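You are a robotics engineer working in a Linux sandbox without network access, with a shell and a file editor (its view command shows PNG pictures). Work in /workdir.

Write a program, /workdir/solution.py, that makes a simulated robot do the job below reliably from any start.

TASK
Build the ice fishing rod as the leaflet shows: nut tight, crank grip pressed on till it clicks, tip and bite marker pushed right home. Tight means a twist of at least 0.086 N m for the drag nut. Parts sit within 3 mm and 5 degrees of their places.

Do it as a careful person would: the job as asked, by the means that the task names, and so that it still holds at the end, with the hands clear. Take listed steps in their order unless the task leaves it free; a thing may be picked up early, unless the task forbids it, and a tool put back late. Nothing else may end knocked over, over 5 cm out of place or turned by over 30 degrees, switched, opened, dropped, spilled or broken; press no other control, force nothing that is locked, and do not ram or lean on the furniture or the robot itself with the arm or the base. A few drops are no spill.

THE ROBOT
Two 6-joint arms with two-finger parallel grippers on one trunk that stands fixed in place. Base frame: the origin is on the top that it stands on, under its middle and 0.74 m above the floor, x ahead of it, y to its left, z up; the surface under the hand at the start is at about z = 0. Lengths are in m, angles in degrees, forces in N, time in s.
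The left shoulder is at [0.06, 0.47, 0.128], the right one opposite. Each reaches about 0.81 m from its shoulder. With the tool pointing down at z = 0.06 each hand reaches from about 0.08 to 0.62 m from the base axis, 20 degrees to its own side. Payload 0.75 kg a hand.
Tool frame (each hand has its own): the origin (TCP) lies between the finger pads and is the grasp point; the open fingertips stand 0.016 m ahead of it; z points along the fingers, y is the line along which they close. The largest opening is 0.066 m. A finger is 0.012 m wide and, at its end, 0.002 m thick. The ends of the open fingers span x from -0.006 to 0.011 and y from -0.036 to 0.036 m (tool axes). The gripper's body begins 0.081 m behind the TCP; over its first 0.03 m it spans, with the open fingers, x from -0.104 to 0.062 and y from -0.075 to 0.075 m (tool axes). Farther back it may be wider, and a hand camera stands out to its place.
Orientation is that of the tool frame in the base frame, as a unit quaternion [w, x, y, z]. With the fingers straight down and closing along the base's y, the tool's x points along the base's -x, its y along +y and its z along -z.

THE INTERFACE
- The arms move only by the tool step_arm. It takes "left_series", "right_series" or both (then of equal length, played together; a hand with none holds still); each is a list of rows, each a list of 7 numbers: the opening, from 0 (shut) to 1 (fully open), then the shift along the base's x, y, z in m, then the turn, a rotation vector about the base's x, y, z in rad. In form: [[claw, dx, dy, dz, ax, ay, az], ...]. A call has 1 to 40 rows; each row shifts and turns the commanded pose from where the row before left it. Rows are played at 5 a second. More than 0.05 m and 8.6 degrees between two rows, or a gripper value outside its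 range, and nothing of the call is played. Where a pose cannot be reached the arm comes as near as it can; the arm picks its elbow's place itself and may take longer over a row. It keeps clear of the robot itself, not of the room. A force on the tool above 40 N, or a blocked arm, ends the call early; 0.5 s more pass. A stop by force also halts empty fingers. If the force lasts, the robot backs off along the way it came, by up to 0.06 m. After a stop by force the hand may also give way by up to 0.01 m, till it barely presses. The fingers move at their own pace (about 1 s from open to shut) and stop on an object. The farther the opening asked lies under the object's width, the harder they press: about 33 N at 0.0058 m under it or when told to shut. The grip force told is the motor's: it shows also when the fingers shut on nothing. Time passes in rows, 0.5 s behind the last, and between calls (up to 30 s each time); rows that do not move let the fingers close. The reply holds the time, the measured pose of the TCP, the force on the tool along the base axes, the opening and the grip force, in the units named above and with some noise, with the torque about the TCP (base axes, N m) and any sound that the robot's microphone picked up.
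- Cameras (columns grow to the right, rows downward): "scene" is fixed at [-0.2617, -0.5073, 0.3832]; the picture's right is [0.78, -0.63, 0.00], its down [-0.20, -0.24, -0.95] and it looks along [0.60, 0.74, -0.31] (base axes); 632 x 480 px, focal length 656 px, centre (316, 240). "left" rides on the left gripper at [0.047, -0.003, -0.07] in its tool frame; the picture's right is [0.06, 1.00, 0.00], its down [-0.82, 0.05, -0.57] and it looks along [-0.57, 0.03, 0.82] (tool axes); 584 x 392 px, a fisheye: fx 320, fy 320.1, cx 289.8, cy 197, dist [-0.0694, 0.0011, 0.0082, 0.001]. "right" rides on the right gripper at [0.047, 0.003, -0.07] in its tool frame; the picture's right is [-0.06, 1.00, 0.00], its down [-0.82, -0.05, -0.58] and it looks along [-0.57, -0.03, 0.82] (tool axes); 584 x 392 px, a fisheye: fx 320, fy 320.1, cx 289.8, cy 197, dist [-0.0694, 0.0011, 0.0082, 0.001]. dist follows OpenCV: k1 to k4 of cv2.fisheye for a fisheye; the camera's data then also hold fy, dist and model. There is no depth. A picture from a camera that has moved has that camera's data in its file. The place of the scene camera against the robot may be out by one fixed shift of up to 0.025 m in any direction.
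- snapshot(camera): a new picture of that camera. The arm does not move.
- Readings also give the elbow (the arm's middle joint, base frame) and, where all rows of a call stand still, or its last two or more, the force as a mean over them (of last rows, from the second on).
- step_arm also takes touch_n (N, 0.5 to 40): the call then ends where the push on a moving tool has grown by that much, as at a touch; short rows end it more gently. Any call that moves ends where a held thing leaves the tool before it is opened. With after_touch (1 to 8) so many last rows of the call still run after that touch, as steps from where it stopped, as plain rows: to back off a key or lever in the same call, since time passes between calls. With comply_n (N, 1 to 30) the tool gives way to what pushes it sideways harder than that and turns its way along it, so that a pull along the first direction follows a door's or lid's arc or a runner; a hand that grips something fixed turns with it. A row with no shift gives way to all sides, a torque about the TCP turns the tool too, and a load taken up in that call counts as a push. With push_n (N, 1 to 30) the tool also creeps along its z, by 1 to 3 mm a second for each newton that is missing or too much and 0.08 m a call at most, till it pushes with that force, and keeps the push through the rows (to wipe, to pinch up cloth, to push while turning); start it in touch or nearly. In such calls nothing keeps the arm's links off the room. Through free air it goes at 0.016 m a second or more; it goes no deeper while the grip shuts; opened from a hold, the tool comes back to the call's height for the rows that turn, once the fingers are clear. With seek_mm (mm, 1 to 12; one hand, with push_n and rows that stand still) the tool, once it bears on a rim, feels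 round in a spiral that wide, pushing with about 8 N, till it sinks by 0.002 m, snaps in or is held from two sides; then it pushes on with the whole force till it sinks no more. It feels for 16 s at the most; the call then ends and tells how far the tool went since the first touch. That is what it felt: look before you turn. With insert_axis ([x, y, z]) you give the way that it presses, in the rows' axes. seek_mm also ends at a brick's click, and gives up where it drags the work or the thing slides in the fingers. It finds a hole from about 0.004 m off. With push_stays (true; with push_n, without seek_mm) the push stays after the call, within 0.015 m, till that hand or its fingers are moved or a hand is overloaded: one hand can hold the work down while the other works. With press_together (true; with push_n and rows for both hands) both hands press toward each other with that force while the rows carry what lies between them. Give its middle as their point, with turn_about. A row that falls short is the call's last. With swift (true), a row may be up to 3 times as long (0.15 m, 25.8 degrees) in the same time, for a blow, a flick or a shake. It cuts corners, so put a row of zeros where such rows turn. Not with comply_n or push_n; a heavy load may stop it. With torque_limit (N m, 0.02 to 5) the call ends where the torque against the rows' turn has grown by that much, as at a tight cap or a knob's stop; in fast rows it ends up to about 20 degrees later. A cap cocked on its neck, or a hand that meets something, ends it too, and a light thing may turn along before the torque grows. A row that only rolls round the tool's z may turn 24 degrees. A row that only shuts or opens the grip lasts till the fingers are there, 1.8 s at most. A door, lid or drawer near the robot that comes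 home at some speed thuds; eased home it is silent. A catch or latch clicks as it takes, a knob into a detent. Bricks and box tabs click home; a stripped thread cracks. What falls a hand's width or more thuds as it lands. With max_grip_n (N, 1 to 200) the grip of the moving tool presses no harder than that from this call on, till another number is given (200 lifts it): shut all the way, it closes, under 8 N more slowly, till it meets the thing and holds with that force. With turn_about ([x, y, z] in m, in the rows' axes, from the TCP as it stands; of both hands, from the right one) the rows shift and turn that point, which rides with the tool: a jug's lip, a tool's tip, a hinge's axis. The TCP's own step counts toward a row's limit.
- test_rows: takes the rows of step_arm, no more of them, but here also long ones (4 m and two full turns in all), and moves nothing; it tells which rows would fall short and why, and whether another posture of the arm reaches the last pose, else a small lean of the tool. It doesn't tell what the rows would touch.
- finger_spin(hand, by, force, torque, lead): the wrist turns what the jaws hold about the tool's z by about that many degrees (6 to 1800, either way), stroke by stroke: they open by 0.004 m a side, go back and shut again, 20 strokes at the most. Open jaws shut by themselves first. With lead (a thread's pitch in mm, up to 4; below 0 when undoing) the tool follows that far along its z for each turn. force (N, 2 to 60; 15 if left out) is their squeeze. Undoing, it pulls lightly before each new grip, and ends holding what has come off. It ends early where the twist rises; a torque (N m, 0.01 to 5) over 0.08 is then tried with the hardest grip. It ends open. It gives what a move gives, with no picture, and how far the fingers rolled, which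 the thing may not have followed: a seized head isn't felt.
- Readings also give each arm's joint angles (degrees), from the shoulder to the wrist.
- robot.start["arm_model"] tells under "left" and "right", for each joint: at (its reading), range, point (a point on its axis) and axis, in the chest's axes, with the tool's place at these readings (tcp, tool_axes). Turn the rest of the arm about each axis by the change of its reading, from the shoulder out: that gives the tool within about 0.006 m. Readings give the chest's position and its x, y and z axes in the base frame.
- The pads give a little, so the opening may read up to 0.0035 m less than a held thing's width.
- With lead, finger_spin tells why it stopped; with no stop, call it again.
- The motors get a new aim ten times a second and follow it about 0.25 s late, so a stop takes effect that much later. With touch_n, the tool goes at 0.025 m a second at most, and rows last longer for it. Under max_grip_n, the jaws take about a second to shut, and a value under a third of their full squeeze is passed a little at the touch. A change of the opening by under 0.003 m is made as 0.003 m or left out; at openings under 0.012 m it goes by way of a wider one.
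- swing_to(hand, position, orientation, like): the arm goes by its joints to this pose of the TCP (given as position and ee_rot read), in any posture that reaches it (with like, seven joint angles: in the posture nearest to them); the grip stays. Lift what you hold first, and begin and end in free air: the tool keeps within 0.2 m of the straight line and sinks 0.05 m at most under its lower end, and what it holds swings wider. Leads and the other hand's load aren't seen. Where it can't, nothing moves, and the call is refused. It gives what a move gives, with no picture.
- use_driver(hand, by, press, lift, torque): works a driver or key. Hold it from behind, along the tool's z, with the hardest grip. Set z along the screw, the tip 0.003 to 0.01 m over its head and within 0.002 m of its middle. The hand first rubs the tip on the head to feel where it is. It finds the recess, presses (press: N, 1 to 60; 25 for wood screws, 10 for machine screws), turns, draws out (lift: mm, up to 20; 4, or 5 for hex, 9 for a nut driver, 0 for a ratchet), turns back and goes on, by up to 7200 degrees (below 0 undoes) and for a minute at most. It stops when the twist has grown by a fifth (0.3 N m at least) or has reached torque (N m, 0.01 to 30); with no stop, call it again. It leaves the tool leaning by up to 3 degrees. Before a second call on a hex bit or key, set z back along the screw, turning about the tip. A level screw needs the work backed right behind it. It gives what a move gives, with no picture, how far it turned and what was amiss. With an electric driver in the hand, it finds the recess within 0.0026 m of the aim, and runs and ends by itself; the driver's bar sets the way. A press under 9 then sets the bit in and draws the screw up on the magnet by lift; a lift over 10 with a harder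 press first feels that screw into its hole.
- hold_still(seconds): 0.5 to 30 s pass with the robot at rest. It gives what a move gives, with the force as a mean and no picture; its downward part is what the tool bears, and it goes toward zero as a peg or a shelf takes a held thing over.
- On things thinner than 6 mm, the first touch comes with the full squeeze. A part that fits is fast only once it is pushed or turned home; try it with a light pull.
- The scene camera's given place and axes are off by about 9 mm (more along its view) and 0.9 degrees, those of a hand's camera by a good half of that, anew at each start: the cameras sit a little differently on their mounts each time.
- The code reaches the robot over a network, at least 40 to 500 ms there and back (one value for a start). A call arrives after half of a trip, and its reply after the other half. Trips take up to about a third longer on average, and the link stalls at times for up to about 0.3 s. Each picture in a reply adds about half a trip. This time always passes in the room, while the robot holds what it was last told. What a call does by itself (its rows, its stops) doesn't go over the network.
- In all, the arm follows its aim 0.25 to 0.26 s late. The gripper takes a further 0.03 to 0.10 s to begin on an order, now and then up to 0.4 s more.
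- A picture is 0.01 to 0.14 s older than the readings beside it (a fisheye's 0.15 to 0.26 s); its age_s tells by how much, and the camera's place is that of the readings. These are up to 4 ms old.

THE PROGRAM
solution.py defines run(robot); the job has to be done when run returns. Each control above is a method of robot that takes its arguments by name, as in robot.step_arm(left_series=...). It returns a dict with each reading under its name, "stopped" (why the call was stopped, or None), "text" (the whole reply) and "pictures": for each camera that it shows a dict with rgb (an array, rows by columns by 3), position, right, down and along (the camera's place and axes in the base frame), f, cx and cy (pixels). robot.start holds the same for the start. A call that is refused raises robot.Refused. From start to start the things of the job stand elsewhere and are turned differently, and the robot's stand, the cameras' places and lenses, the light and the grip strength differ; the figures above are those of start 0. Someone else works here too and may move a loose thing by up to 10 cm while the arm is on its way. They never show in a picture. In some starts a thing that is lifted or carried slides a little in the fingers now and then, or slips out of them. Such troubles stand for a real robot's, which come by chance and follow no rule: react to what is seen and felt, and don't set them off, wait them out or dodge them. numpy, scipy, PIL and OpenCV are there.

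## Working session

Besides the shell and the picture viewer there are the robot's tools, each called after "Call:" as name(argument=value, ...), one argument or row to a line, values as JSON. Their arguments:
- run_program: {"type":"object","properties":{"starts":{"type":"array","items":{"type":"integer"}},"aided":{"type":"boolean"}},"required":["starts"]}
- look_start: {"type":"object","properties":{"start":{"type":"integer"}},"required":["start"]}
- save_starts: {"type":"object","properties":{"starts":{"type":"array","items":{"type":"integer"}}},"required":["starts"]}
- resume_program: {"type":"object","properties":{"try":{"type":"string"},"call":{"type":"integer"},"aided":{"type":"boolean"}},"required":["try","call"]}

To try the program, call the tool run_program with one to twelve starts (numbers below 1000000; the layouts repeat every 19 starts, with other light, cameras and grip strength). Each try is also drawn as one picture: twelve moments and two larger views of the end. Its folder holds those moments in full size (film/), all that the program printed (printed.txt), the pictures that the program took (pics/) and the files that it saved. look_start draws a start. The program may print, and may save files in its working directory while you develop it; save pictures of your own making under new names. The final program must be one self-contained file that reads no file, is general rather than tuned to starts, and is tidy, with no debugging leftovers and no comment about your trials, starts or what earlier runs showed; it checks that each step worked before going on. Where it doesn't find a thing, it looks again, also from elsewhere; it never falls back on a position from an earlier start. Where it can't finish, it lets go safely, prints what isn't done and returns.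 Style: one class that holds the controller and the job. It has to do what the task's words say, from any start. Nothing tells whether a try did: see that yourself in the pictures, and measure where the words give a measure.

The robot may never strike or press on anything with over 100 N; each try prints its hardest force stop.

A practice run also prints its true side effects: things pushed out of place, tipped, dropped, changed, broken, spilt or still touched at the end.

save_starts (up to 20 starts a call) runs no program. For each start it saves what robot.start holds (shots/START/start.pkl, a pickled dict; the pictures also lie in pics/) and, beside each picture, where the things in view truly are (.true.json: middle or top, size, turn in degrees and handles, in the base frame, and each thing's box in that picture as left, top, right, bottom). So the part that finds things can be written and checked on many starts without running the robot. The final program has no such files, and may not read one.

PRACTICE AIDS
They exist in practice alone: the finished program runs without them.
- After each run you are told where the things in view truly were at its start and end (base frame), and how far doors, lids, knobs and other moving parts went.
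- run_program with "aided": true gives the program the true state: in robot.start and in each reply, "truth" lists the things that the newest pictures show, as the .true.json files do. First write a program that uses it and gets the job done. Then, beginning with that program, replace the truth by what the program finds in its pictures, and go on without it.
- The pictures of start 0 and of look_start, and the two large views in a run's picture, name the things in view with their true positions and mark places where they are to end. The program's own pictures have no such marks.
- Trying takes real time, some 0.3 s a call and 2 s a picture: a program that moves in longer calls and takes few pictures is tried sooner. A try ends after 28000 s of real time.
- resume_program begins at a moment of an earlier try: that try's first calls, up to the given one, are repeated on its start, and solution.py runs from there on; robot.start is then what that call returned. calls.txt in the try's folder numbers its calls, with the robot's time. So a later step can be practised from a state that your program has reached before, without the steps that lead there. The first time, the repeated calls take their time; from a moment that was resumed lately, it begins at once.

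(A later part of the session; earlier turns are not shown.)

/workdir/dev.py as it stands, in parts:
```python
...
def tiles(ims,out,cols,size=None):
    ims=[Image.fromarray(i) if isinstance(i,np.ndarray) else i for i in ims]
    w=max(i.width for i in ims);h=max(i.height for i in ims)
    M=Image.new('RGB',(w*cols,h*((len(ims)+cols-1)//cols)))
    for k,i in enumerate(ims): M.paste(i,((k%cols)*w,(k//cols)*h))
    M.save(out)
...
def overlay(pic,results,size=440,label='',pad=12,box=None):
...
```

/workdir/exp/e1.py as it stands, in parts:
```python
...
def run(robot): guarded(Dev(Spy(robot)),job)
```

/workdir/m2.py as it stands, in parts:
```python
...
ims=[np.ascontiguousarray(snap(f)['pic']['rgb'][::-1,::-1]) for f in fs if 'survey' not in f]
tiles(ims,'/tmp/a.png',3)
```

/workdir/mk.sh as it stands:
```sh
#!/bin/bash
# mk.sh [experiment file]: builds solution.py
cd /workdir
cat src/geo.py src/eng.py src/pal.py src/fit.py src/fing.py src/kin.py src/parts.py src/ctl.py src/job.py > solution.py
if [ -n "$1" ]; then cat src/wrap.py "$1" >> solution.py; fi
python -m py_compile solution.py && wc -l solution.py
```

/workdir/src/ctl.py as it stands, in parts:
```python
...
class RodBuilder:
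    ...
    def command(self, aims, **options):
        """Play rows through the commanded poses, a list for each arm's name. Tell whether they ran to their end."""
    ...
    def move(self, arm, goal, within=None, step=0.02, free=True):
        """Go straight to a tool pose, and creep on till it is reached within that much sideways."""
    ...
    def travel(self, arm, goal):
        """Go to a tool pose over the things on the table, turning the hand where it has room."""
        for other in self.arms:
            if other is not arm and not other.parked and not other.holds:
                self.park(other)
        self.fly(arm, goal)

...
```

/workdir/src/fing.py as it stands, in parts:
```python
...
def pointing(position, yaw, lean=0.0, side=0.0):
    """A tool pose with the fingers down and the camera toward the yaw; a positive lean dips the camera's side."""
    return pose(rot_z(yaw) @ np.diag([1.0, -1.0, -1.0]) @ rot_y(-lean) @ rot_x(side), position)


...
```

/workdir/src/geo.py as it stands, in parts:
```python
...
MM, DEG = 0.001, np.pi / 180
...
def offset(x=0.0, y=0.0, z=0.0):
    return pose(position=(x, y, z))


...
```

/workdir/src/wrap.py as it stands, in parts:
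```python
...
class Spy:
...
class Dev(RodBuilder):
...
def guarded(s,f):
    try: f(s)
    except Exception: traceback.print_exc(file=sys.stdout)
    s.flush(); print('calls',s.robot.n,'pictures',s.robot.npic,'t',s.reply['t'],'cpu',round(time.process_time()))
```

```bash
cd /workdir; cat runs/009_start1/printed.txt | head -80
```

```text
  [4] p1 search cork ok score 0.90 seen 1.00 merit 0.91 surprise 0.2 err [11.23  3.27 -4.78]
  [4] p1 search spool ok score 0.69 seen 0.80 merit 0.77 surprise 0.1 err [12.04 -5.21 -0.  ]
  [4] p1 search brass ok score 0.81 seen 1.00 merit 0.94 surprise 0.2 err [ 9.06  1.38 -6.29]
  [4] p1 search nut ok score 0.95 seen 1.00 merit 0.94 surprise 0.8 err [-2.3   1.37  0.39]
  [4] p1 search crank ok score 0.64 seen 1.00 merit 0.64 surprise 0.2 err [-5.    1.68  2.83]
  [7] p2 search handle ok score 0.95 seen 0.84 merit 0.95 surprise 1.0 err [ 0.84 -1.51  0.  ] yaw 1.3
  [7] p2 track cork ok score 0.97 seen 1.00 merit 0.00 surprise 1.8 err [ 2.17 -1.9  -2.05]
  [7] p2 track nut ok score 0.97 seen 1.00 merit 0.00 surprise 0.2 err [-1.97 -0.6  -0.35]
  [7] p2 search tip ok score 0.95 seen 0.57 merit 0.79 surprise 0.0 err [  3.09 -13.83  -6.78] yaw 0.1
  [10] p3 track cork ok score 0.97 seen 1.00 merit 0.00 surprise 0.3 err [ 0.64 -1.36 -1.27]
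  [10] p3 track brass ok score 0.84 seen 1.00 merit 0.00 surprise 0.5 err [ 0.86 -1.69 -1.33]
  [10] p3 track tip ok score 0.92 seen 0.45 merit 0.00 surprise 0.3 err [  4.06 -14.99  -7.43] yaw 0.2
  [14] p4 track handle ok score 0.90 seen 0.55 merit 0.00 surprise 0.3 err [-2.51 -1.74  0.  ] yaw -0.1
  [14] p4 track spool ok score 0.92 seen 1.00 merit 0.00 surprise 1.0 err [-4.46 -3.48 -0.01]
  [14] p4 track tip ok score 0.86 seen 1.00 merit 0.00 surprise 1.6 err [ 0.72 -7.92 -2.17] yaw 0.2
  [14] p4 search marker ok score 0.92 seen 1.00 merit 0.92 surprise 0.1 err [ 1.03 -2.94 -4.5 ] yaw -0.1
== checkpoint survey call 14 t 24.1 zero L [ 0.21 -0.   -0.29 -0.96  1.1   1.88] R [ 0.13 -0.38 -0.3  -0.58  0.86 -0.71]
  [18] p5 track handle ok score 0.93 seen 0.73 merit 0.00 surprise 1.1 err [-3.59 -1.39  0.01] yaw -0.0
  [21] p6 track handle ok score 0.93 seen 0.57 merit 0.00 surprise 0.7 err [-3.87 -1.17  0.02] yaw -0.1
  [27] p7 track handle ok score 0.89 seen 0.54 merit 0.00 surprise 0.4 err [-3.96 -1.    0.03] yaw -0.1
  [37] jaws left 0 -> 23.1 force 23.3
  [40] p8 held handle ok score 0.93 seen 0.40 merit 0.00 surprise 0.0 err [-4.   -0.79 30.88] yaw -0.1 in hand [-37.21  -0.07  28.4 ] axis [ -0.    -0.07 -57.3 ]
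  [43] jaws left 31 -> 31.0 force 0.1
  [46] p9 track handle ok score 0.88 seen 0.58 merit 0.00 surprise 0.3 err [-4.96 -0.92  0.01] yaw -0.3
== checkpoint handle call 46 t 72.2 zero L [ 0.23  0.3  -0.36 -1.1   1.31  2.02] R [ 0.26 -0.3  -0.3  -0.23  0.82 -0.46]
  [49] p10 track cork ok score 0.94 seen 1.00 merit 0.00 surprise 1.7 err [-2.94 -1.99 -2.25]
  [52] p11 track cork ok score 0.92 seen 1.00 merit 0.00 surprise 0.4 err [-3.14 -1.86 -2.05]
  [55] p12 track cork ok score 0.85 seen 1.00 merit 0.00 surprise 1.3 err [-3.08 -2.08 -2.5 ]
  [64] jaws left 0 -> 30.8 force 22.8
  [67] p13 held cork ok score 0.85 seen 0.77 merit 0.00 surprise 0.0 err [-2.18 -1.48 -1.25] in hand [ 3.6   0.   10.31] axis [ -1.7    0.09 -57.27]
  [70] p14 held cork ok score 0.78 seen 0.80 merit 0.00 surprise 0.0 err [-4.48 -1.54  0.48] in hand [ 3.53  0.07 10.46] axis [ -0.67  -0.28 -57.29]
  [70] p14 track handle ok score 0.93 seen 0.41 merit 0.00 surprise 0.2 err [-4.96 -1.86  0.02] yaw -0.1
  [81] p15 held cork ok score 0.78 seen 0.88 merit 0.00 surprise 0.0 err [-4.19 -2.01 -0.74] in hand [ 3.27  0.15 10.93] axis [ -0.53  -0.39 -57.29]
  [81] p15 track handle ok score 0.91 seen 0.41 merit 0.00 surprise 0.2 err [-4.82 -1.98  0.02] yaw -0.2
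   lower cork to 34.5 at [ 1.5  1.  34.9] [1.8, -3.4, 6.2]
   lower cork to 17.1 at [ 2.   0.9 21.5] [1.8, -3.4, 12.1]
   lower cork to 8.1 at [ 1.8  0.7 11.8] [3.6, -9.2, 16.0]
  [94] jaws left 35 -> 34.8 force 0.0
  [97] p16 track handle ok score 0.94 seen 0.44 merit 0.00 surprise 0.2 err [-4.85 -2.19  0.02] yaw -0.2
== checkpoint cork call 97 t 145.3 zero L [ 0.26  0.36 -0.43 -1.08  1.29  2.01] R [ 0.22 -0.3  -0.29 -0.2   0.85 -0.51]
  [101] p17 track spool ok score 0.95 seen 1.00 merit 0.00 surprise 1.3 err [-3.98 -2.54 -0.03]
  [104] p18 track spool ok score 0.92 seen 1.00 merit 0.00 surprise 1.2 err [-2.88 -1.9  -0.04]
  [108] p19 track spool ok score 0.91 seen 1.00 merit 0.00 surprise 0.5 err [-2.65 -1.64 -0.03]
  [114] jaws right 0 -> 55.7 force 22.8
  [117] p20 held spool ok score 0.84 seen 0.87 merit 0.00 surprise 0.0 err [-3.16 -0.65 -0.11] in hand [ 3.11 -0.12 16.28] axis [  0.13   0.69 -57.29]
  [120] p21 held spool ok score 0.79 seen 0.82 merit 0.00 surprise 0.0 err [-4.49 -0.21  0.96] in hand [ 3.07 -0.11 16.37] axis [  0.18   0.54 -57.29]
  [120] p21 track handle ok score 0.85 seen 0.80 merit 0.00 surprise 0.4 err [-2.86 -0.86  0.03] yaw -0.2
  [131] p22 held spool ok score 0.79 seen 0.82 merit 0.00 surprise 0.0 err [-2.02 -0.06  0.34] in hand [ 3.08 -0.12 16.38] axis [  0.25   0.55 -57.29]
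  [131] p22 track handle ok score 0.89 seen 0.81 merit 0.00 surprise 0.4 err [-2.69 -0.69  0.03] yaw -0.2
   lower spool to 34.5 at [-2.1  1.1 37.8] [1.2, 2.9, 4.3]
   lower spool to 20.1 at [ 0.1  0.4 25. ] [2.3, 2.2, 12.5]
   lower spool to 11.1 at [-1.  -0.5 10.9] [-6.1, -17.5, -0.3]
  [144] jaws right 62 -> 61.6 force 0.0
  [147] p23 track handle ok score 0.82 seen 0.85 merit 0.00 surprise 0.7 err [-2.76 -0.64  0.03] yaw 0.2
== checkpoint spool call 147 t 217.0 zero L [ 0.62  0.33 -0.39 -1.07  1.28  1.97] R [ 0.64 -0.23 -0.01 -0.98  0.09 -0.58]
  [151] p24 track brass ok score 0.96 seen 1.00 merit 0.00 surprise 0.7 err [-1.62  0.69 -1.2 ]
  [154] p25 track brass ok score 0.94 seen 1.00 merit 0.00 surprise 0.3 err [-1.61  0.63 -1.31]
  [164] p26 track brass ok score 0.80 seen 1.00 merit 0.00 surprise 0.3 err [-1.61  0.65 -1.36]
  [172] jaws left 0 -> 20.9 force 23.3
  [175] p27 held brass ok score 0.76 seen 0.75 merit 0.00 surprise 0.0 err [-1.43  0.18 -0.5 ] in hand [ 3.45  0.14 13.11] axis [  7.54  -0.43 -56.8 ]
  [178] p28 held brass ok score 0.83 seen 0.97 merit 0.00 surprise 0.0 err [-1.39 -1.18 -2.89] in hand [ 1.64  0.16 16.4 ] axis [ 10.23  -0.96 -56.37]
  [178] p28 track handle ok score 0.77 seen 0.45 merit 0.00 surprise 0.0 err [-2.67 -0.82  0.03] yaw 0.4
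  [184] p29 held brass ok score 0.85 seen 1.00 merit 0.00 surprise 0.0 err [-1.06 -2.15 -5.9 ] in hand [ 0.25  0.15 19.71] axis [  4.97  -0.9  -57.07]
  [184] p29 track handle ok score 0.78 seen 0.47 merit 0.00 surprise 0.1 err [-2.62 -0.76  0.03] yaw 0.4
  [195] p30 held brass ok score 0.93 seen 1.00 merit 0.00 surprise 0.0 err [-1.41 -2.95 -4.22] in hand [-0.01  0.29 19.31] axis [  7.19  -0.98 -56.83]
  [195] p30 track handle ok score 0.81 seen 0.44 merit 0.00 surprise 0.1 err [-2.53 -0.93  0.03] yaw 0.4
   lower brass to 34.5 at [-0.4  0.9 33.1] [3.0, -5.8, 6.8]
   lower brass to 33.1 at [-0.5  0.1 32.7] [-3.9, 10.3, 0.4]
   lower brass to 24.1 at [-0.3 -0.2 22.6] [2.5, -3.3, 4.9]
  [208] jaws left 26 -> 25.5 force 0.0
  [211] p31 track handle ok score 0.78 seen 0.45 merit 0.00 surprise 0.4 err [-1.79 -0.12  0.03] yaw 0.1
== checkpoint brass call 211 t 311.4 zero L [ 0.61  0.33 -0.36 -1.06  1.24  1.99] R [ 0.62 -0.23 -0.   -0.97  0.09 -0.63]
calls 211 pictures 31 t 311.4 cpu 7
```

View /workdir/runs/009_start1/film.png

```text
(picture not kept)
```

```bash
cd /workdir; cat > sh.py <<'E'
# sh.py run n1 n2 ... [-b x0,y0,x1,y1] [-r raw] : montage of dev pictures with marks
from dev import *
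args=sys.argv[1:]; run=args.pop(0); box=None; raw=False; size=440; cols=4
if '-b' in args: i=args.index('-b'); box=np.array(eval(args[i+1]),float).reshape(2,2); del args[i:i+2]
if '-s' in args: i=args.index('-s'); size=int(args[i+1]); del args[i:i+2]
if '-c' in args: i=args.index('-c'); cols=int(args[i+1]); del args[i:i+2]
if '-r' in args: args.remove('-r'); raw=True
from types import SimpleNamespace as R
ims=[]
for n in args:
    rr=run
    if ':' in n: rr,n=n.split(':'); rr=glob.glob('runs/'+run[:3]+'_start'+rr)[0][5:]
    s=pickle.load(open(f'runs/{rr}/p{int(n):03d}.pkl','rb'))
    res=[] if raw else [R(marks=R(pixels=p),support=w) for k,p,w in s['marks']]
    ims.append(overlay(s['pic'],res,size,f"{rr[9:]} p{n} {s['arm']} {s['holds'] or ''}",box=box if box is not None else [[130,10],[450,330]],pad=0))
tiles(ims,'/tmp/a.png',min(cols,len(ims)))
E
python sh.py 009_start1 16 23 26 27 28 29 30 31 -b 210,70,370,230; python - <<'E'
import pickle
for n in(16,23,31):
    s=pickle.load(open(f'/workdir/runs/009_start1/p{n:03d}.pkl','rb'))
    for k in('rod handle','cork washer','red line spool','brass washer'):
        t=s['truth'].get(k); print(n,k,t and (t['centre'],t['foot_top_z'],t['tilt'],t['yaw']))
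E
```

```text
16 rod handle ([0.246, 0.075, 0.02], [0.0, 0.041], 0, -90.0)
16 cork washer ([0.246, 0.041, 0.01], [0.008, 0.011], 0, 44.0)
16 red line spool ([0.203, -0.101, 0.012], [0.0, 0.025], 0, -161.0)
16 brass washer ([0.395, 0.144, 0.019], [0.018, 0.02], 0, -85.0)
23 rod handle ([0.246, 0.076, 0.02], [0.0, 0.041], 0, -91.0)
23 cork washer ([0.245, 0.042, 0.01], [0.008, 0.011], 0, 44.0)
23 red line spool ([0.245, 0.042, 0.023], [0.011, 0.036], 0, -97.0)
23 brass washer ([0.395, 0.144, 0.019], [0.018, 0.02], 0, -85.0)
31 rod handle ([0.245, 0.076, 0.02], [0.0, 0.041], 0, -91.0)
31 cork washer ([0.244, 0.043, 0.009], [0.008, 0.011], 0, 43.0)
31 red line spool ([0.244, 0.043, 0.023], [0.011, 0.035], 0, -98.0)
31 brass washer ([0.244, 0.045, 0.026], [0.025, 0.028], 3, 49.0)
```

View /tmp/a.png

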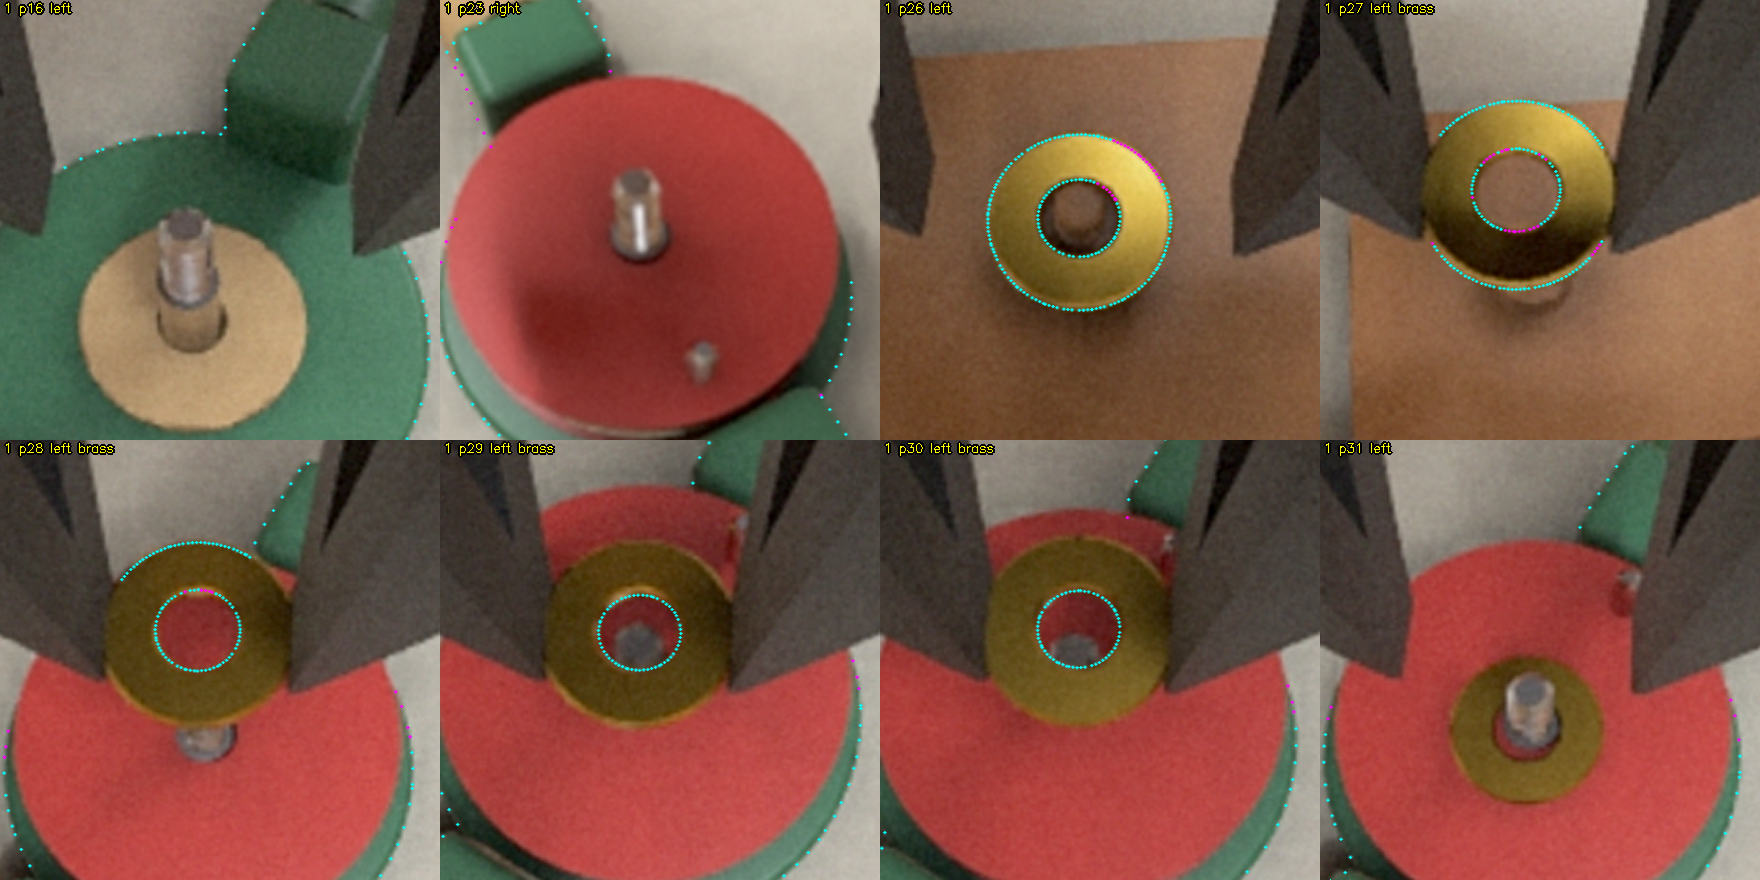

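```bash
cd /workdir; cat > exp/e2.py <<'E'
def job(s):
    a=s.left
    s.travel(a,pointing((0.24,0.04,0.16),np.pi)); 
    def log(tag,ref):
        print(tag,'pos',(a.frame[:3,3]-ref)/MM,'lead',a.lead/DEG,'f',s.reply['left_force'])
    for rep,(n,rows,dz) in enumerate([(16,1,2),(8,4,1),(8,1,4),(4,4,2)]):
        s.move(a,pointing((0.24,0.04,0.16),np.pi)); s.move(a,pointing((0.24,0.04,0.14),np.pi)); ref=a.frame[:3,3].copy(); print('--- plain',n,rows,dz)
        for k in range(n):
            s.command({'left':[offset(z=-dz*MM*(i+1))@a.aim for i in range(rows)]}); ref[2]-=dz*rows*MM; log(k,ref)
    print('--- follow'); 
    s.move(a,pointing((0.24,0.04,0.14),np.pi))
    for k in range(14):
        g=pointing((0.24,0.04,0.137-0.003*k),np.pi); s.move(a,g,step=0.004); log(k,g[:3,3])
    print('--- same aim, tiny rows')
    ref=a.frame[:3,3].copy()
    for k in range(8):
        s.command({'left':[offset(z=1e-5)@a.aim]}); log(k,ref)
def run(robot): guarded(Dev(Spy(robot)),job)
E
./mk.sh exp/e2.py
```

```text
1198 solution.py
```

Call:
run_program(
  starts=[1],
  aided=true,
)

```text
start 1: the program ran to its end; ended at 97 s after 69 calls; force stops 0; side effects: none; picture: runs/010_start1/film.png
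truly, at the start (base frame, m): rod handle middle [0.242, 0.128, 0.02], turned -72.0 degrees; cork washer middle [0.39, 0.199, 0.02], turned -85.0 degrees; red line spool middle [0.203, -0.101, 0.012], turned -161.0 degrees; brass washer middle [0.395, 0.144, 0.019], turned -85.0 degrees; yellow rod tip middle [0.364, -0.133, 0.02], turned -90.0 degrees; bite marker middle [0.32, -0.122, 0.02], turned -90.0 degrees; drag nut middle [0.285, 0.288, 0.007], turned 32.0 degrees; crank grip middle [0.165, 0.341, 0.006], turned 77.0 degrees; tip rest middle [0.342, -0.118, 0.011], turned -90.0 degrees; leaflet middle [0.549, 0.165, 0.133], turned -88.0 degrees; woolly hat middle [0.571, 0.548, 0.093], turned -75.0 degrees; parts board middle [0.389, 0.214, 0.012], turned -85.0 degrees
truly, at the end (base frame, m): rod handle middle [0.242, 0.128, 0.02], turned -72.0 degrees; cork washer middle [0.39, 0.199, 0.02], turned -85.0 degrees; red line spool middle [0.203, -0.101, 0.012], turned -161.0 degrees; brass washer middle [0.395, 0.144, 0.019], turned -85.0 degrees; yellow rod tip middle [0.364, -0.133, 0.02], turned -90.0 degrees; bite marker middle [0.32, -0.122, 0.02], turned -90.0 degrees; drag nut middle [0.285, 0.288, 0.007], turned 32.0 degrees; crank grip middle [0.165, 0.341, 0.006], turned 77.0 degrees; tip rest middle [0.342, -0.118, 0.011], turned -90.0 degrees; parts board middle [0.389, 0.214, 0.012], turned -85.0 degrees; leaflet middle [0.549, 0.165, 0.133], turned -88.0 degrees; ice fishing lure middle [0.58, -0.5, 0.006], turned -88.0 degrees; ice fishing lure middle [0.62, -0.42, 0.006], turned -101.0 degrees
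.09] f [2.1, -3.6, 6.4]
6 pos [ 0.6 -2.7  1.5] lead [ 0.08  0.17  1.13 -0.2  -1.61  0.08] f [1.8, -2.8, 6.5]
7 pos [ 0.8 -3.2  1.2] lead [ 0.06  0.14  1.12 -0.16 -1.47  0.05] f [0.6, -4.0, 5.5]
--- plain 4 4 2
0 pos [-0.5  0.5  1.2] lead [ 0.1  -1.9   1.08 -0.15 -1.25  0.23] f [7.3, -17.4, 2.9]
1 pos [-1.4  0.8  2.4] lead [ 0.19 -1.57  0.81 -0.17 -1.05  0.22] f [7.4, -16.5, 2.9]
2 pos [-1.5  0.9  4. ] lead [ 0.21 -1.33  0.74 -0.19 -0.96  0.13] f [6.0, -15.1, 3.1]
3 pos [-1.8  1.   6.2] lead [ 0.25 -1.04  0.7  -0.21 -0.97  0.17] f [5.8, -13.1, 4.3]
--- follow
0 pos [ 1.5 -0.7  0.4] lead [ 0.25 -0.01  0.22 -0.37 -1.52  0.22] f [-7.6, 16.0, -3.5]
1 pos [ 0.9 -0.5  1.4] lead [-0.02 -1.98  0.59 -0.22 -0.83 -0.18] f [8.9, -19.7, 3.1]
2 pos [-0.8 -0.   1.3] lead [ 0.08  0.62  0.35 -0.19 -0.51 -0.14] f [1.2, -1.8, 6.0]
3 pos [ 1.5 -0.2 -1.2] lead [ 0.34  0.12  0.78 -0.42 -1.23  0.19] f [0.0, -0.7, 4.3]
4 pos [-0.4 -1.3  1.2] lead [ 0.14 -2.1   0.84 -0.49 -1.15  0.61] f [8.2, -17.9, 1.0]
5 pos [1.3 1.2 1.1] lead [ 0.12  0.52  0.61 -0.34 -1.2  -0.14] f [0.3, -1.6, 4.3]
6 pos [-0.7  0.6  0.7] lead [ 0.08  0.7   0.34 -0.4  -0.99  0.21] f [2.2, -3.8, 5.8]
7 pos [-1.2  0.8 -0.6] lead [ 0.27  0.75  0.07 -0.25 -0.84  0.48] f [0.5, -3.4, 6.1]
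8 pos [ 0.7 -1.2 -0.6] lead [ 0.25  0.32 -0.26 -0.29 -1.06  0.26] f [-5.0, 11.2, -0.6]
9 pos [ 0.6 -1.   1.5] lead [ 0.22 -1.87  0.6  -0.26 -0.9   0.12] f [8.0, -18.6, 1.6]
10 pos [-1.  -0.3  1. ] lead [ 0.21  0.63  0.55 -0.4  -1.07  0.45] f [2.4, -3.3, 6.1]
11 pos [-0.7  0.2 -0. ] lead [ 0.49  0.62  0.45 -0.58 -1.05  0.23] f [1.3, -4.6, 6.9]
12 pos [ 0.9  0.  -0.2] lead [ 0.19  0.43  0.73 -0.17 -1.22 -0.16] f [1.0, -4.8, 7.4]
13 pos [ 0.9 -0.4 -0.4] lead [-0.02  0.24  0.82 -0.18 -1.18 -0.09] f [2.9, -3.5, 6.1]
--- same aim, tiny rows
0 pos [-0.2  0.  -0.2] lead [ 0.    0.24  0.77 -0.18 -1.14 -0.07] f [1.8, -3.3, 6.7]
1 pos [-0.2  0.  -0.2] lead [ 0.    0.24  0.77 -0.18 -1.14 -0.07] f [2.8, -3.2, 6.6]
2 pos [-0.2  0.  -0.2] lead [ 0.    0.24  0.77 -0.18 -1.14 -0.07] f [3.0, -3.6, 6.7]
3 pos [-0.2  0.  -0.2] lead [ 0.    0.24  0.77 -0.18 -1.13 -0.07] f [1.6, -3.5, 6.4]
4 pos [-0.2  0.  -0.3] lead [ 0.    0.23  0.75 -0.18 -1.12 -0.07] f [2.6, -3.9, 7.3]
5 pos [-0.2  0.1 -0.3] lead [-0.    0.25  0.72 -0.18 -1.1  -0.07] f [1.6, -4.1, 6.6]
6 pos [-0.2  0.1 -0.3] lead [-0.    0.25  0.72 -0.18 -1.1  -0.07] f [2.5, -4.3, 7.4]
7 pos [-0.2  0.1 -0.3] lead [-0.    0.25  0.72 -0.18 -1.1  -0.07] f [1.9, -4.2, 5.8]
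calls 69 pictures 0 t 97.0 cpu 1
```

```bash
cd /workdir; cat runs/010_start1/printed.txt | cut -c1-110
```

```text
--- plain 16 1 2
0 pos [ 0.   0.1 -0.1] lead [ 0.46  0.59  0.58 -0.56 -1.07  0.4 ] f [1.0, -3.5, 6.7]
1 pos [ 0.   0.  -0.1] lead [ 0.46  0.58  0.6  -0.56 -1.07  0.4 ] f [1.2, -4.5, 7.4]
2 pos [ 0.1  0.3 -0.8] lead [ 0.44  0.61  0.41 -0.56 -0.92  0.38] f [0.7, -3.6, 6.6]
3 pos [ 0.6 -0.1 -0.9] lead [ 0.4   0.5   0.57 -0.56 -0.97  0.35] f [1.7, -3.8, 7.1]
4 pos [ 0.6 -0.2 -1.3] lead [ 0.4   0.48  0.53 -0.56 -0.9   0.36] f [0.8, -4.6, 6.7]
5 pos [ 0.8 -0.3 -0.7] lead [ 0.39  0.47  0.66 -0.56 -1.02  0.34] f [0.4, -4.1, 6.4]
6 pos [ 1.  -0.8 -1.3] lead [ 0.39  0.35  0.74 -0.56 -0.98  0.35] f [1.2, -2.8, 6.5]
7 pos [ 1.2 -1.  -1.3] lead [ 0.37  0.3   0.81 -0.56 -1.01  0.34] f [1.2, -4.2, 6.1]
8 pos [ 1.2 -0.9 -1.5] lead [ 0.37  0.32  0.74 -0.56 -0.96  0.33] f [1.2, -4.0, 6.4]
9 pos [ 0.9 -0.6 -2.3] lead [ 0.36  0.27  0.67 -0.5  -0.99  0.32] f [1.5, -4.7, 5.9]
10 pos [ 1.  -0.9 -0.7] lead [ 0.39  0.39  0.8  -0.56 -1.08  0.36] f [0.9, -3.7, 6.5]
11 pos [ 0.6 -0.1 -1.8] lead [ 0.37  0.42  0.54 -0.5  -1.    0.22] f [1.5, -3.9, 6.8]
12 pos [ 0.9 -0.8 -1.8] lead [ 0.4   0.38  0.6  -0.56 -0.87  0.26] f [0.6, -4.3, 6.6]
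13 pos [ 0.6 -0.3 -1.7] lead [ 0.38  0.4   0.59 -0.5  -1.03  0.35] f [-0.4, -2.0, 7.0]
14 pos [ 1.1 -0.1 -1.6] lead [ 0.34  0.51  0.43 -0.57 -0.83  0.33] f [0.8, -3.5, 6.4]
15 pos [ 1.  -0.2 -1.4] lead [ 0.36  0.51  0.46 -0.57 -0.87  0.35] f [1.4, -2.9, 7.3]
--- plain 8 4 1
0 pos [ 0.3 -0.7 -2. ] lead [ 0.24  0.38  0.86 -0.29 -1.15  0.06] f [1.0, -3.2, 6.0]
1 pos [ 0.2 -0.9 -2. ] lead [ 0.26  0.37  0.88 -0.29 -1.16  0.08] f [1.7, -4.8, 6.6]
2 pos [ 0.8  0.1 -2.3] lead [ 0.15  0.51  0.6  -0.29 -1.01  0.09] f [1.4, -3.9, 7.0]
3 pos [ 1.3  0.5 -2.7] lead [ 0.05  0.44  0.63 -0.23 -1.13 -0.02] f [0.5, -3.9, 6.2]
4 pos [ 1.3  0.4 -3.4] lead [ 0.03  0.48  0.43 -0.18 -0.87 -0.04] f [2.1, -4.9, 6.4]
5 pos [ 1.1  0.6 -3.3] lead [ 0.05  0.55  0.34 -0.18 -0.85 -0.03] f [1.6, -4.7, 5.7]
6 pos [ 1.7 -0.7 -3. ] lead [ 0.04  0.29  0.81 -0.18 -1.06 -0.03] f [2.4, -3.3, 5.5]
7 pos [ 1.7 -0.4 -2.2] lead [ 0.05  0.5   0.64 -0.25 -0.94 -0.  ] f [2.0, -3.2, 7.3]
--- plain 8 1 4
0 pos [ 0.4 -0.8 -1.1] lead [ 0.03  0.28  0.43 -0.25 -1.13 -0.21] f [-1.6, 0.9, 4.2]
1 pos [ 0.8 -1.7  0.5] lead [ 0.01  0.23  0.84 -0.2  -1.37 -0.12] f [1.2, -4.3, 6.5]
2 pos [ 1.  -2.7  0.5] lead [ 0.04  0.04  1.14 -0.2  -1.48 -0.09] f [2.4, -3.2, 5.9]
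3 pos [ 0.7 -2.3  0.9] lead [ 0.05  0.17  1.01 -0.2  -1.49  0.04] f [2.2, -4.0, 5.9]
4 pos [ 0.8 -2.4  1.8] lead [ 0.04  0.19  1.15 -0.2  -1.65  0.03] f [1.4, -3.0, 6.7]
5 pos [ 0.9 -2.9  2.5] lead [ 0.08  0.24  1.21 -0.26 -1.61  0.09] f [2.1, -3.6, 6.4]
6 pos [ 0.6 -2.7  1.5] lead [ 0.08  0.17  1.13 -0.2  -1.61  0.08] f [1.8, -2.8, 6.5]
7 pos [ 0.8 -3.2  1.2] lead [ 0.06  0.14  1.12 -0.16 -1.47  0.05] f [0.6, -4.0, 5.5]
--- plain 4 4 2
0 pos [-0.5  0.5  1.2] lead [ 0.1  -1.9   1.08 -0.15 -1.25  0.23] f [7.3, -17.4, 2.9]
1 pos [-1.4  0.8  2.4] lead [ 0.19 -1.57  0.81 -0.17 -1.05  0.22] f [7.4, -16.5, 2.9]
2 pos [-1.5  0.9  4. ] lead [ 0.21 -1.33  0.74 -0.19 -0.96  0.13] f [6.0, -15.1, 3.1]
3 pos [-1.8  1.   6.2] lead [ 0.25 -1.04  0.7  -0.21 -0.97  0.17] f [5.8, -13.1, 4.3]
--- follow
0 pos [ 1.5 -0.7  0.4] lead [ 0.25 -0.01  0.22 -0.37 -1.52  0.22] f [-7.6, 16.0, -3.5]
1 pos [ 0.9 -0.5  1.4] lead [-0.02 -1.98  0.59 -0.22 -0.83 -0.18] f [8.9, -19.7, 3.1]
2 pos [-0.8 -0.   1.3] lead [ 0.08  0.62  0.35 -0.19 -0.51 -0.14] f [1.2, -1.8, 6.0]
3 pos [ 1.5 -0.2 -1.2] lead [ 0.34  0.12  0.78 -0.42 -1.23  0.19] f [0.0, -0.7, 4.3]
4 pos [-0.4 -1.3  1.2] lead [ 0.14 -2.1   0.84 -0.49 -1.15  0.61] f [8.2, -17.9, 1.0]
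5 pos [1.3 1.2 1.1] lead [ 0.12  0.52  0.61 -0.34 -1.2  -0.14] f [0.3, -1.6, 4.3]
6 pos [-0.7  0.6  0.7] lead [ 0.08  0.7   0.34 -0.4  -0.99  0.21] f [2.2, -3.8, 5.8]
7 pos [-1.2  0.8 -0.6] lead [ 0.27  0.75  0.07 -0.25 -0.84  0.48] f [0.5, -3.4, 6.1]
8 pos [ 0.7 -1.2 -0.6] lead [ 0.25  0.32 -0.26 -0.29 -1.06  0.26] f [-5.0, 11.2, -0.6]
9 pos [ 0.6 -1.   1.5] lead [ 0.22 -1.87  0.6  -0.26 -0.9   0.12] f [8.0, -18.6, 1.6]
10 pos [-1.  -0.3  1. ] lead [ 0.21  0.63  0.55 -0.4  -1.07  0.45] f [2.4, -3.3, 6.1]
11 pos [-0.7  0.2 -0. ] lead [ 0.49  0.62  0.45 -0.58 -1.05  0.23] f [1.3, -4.6, 6.9]
12 pos [ 0.9  0.  -0.2] lead [ 0.19  0.43  0.73 -0.17 -1.22 -0.16] f [1.0, -4.8, 7.4]
13 pos [ 0.9 -0.4 -0.4] lead [-0.02  0.24  0.82 -0.18 -1.18 -0.09] f [2.9, -3.5, 6.1]
--- same aim, tiny rows
0 pos [-0.2  0.  -0.2] lead [ 0.    0.24  0.77 -0.18 -1.14 -0.07] f [1.8, -3.3, 6.7]
1 pos [-0.2  0.  -0.2] lead [ 0.    0.24  0.77 -0.18 -1.14 -0.07] f [2.8, -3.2, 6.6]
2 pos [-0.2  0.  -0.2] lead [ 0.    0.24  0.77 -0.18 -1.14 -0.07] f [3.0, -3.6, 6.7]
3 pos [-0.2  0.  -0.2] lead [ 0.    0.24  0.77 -0.18 -1.13 -0.07] f [1.6, -3.5, 6.4]
4 pos [-0.2  0.  -0.3] lead [ 0.    0.23  0.75 -0.18 -1.12 -0.07] f [2.6, -3.9, 7.3]
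5 pos [-0.2  0.1 -0.3] lead [-0.    0.25  0.72 -0.18 -1.1  -0.07] f [1.6, -4.1, 6.6]
6 pos [-0.2  0.1 -0.3] lead [-0.    0.25  0.72 -0.18 -1.1  -0.07] f [2.5, -4.3, 7.4]
7 pos [-0.2  0.1 -0.3] lead [-0.    0.25  0.72 -0.18 -1.1  -0.07] f [1.9, -4.2, 5.8]
calls 69 pictures 0 t 97.0 cpu 1
```

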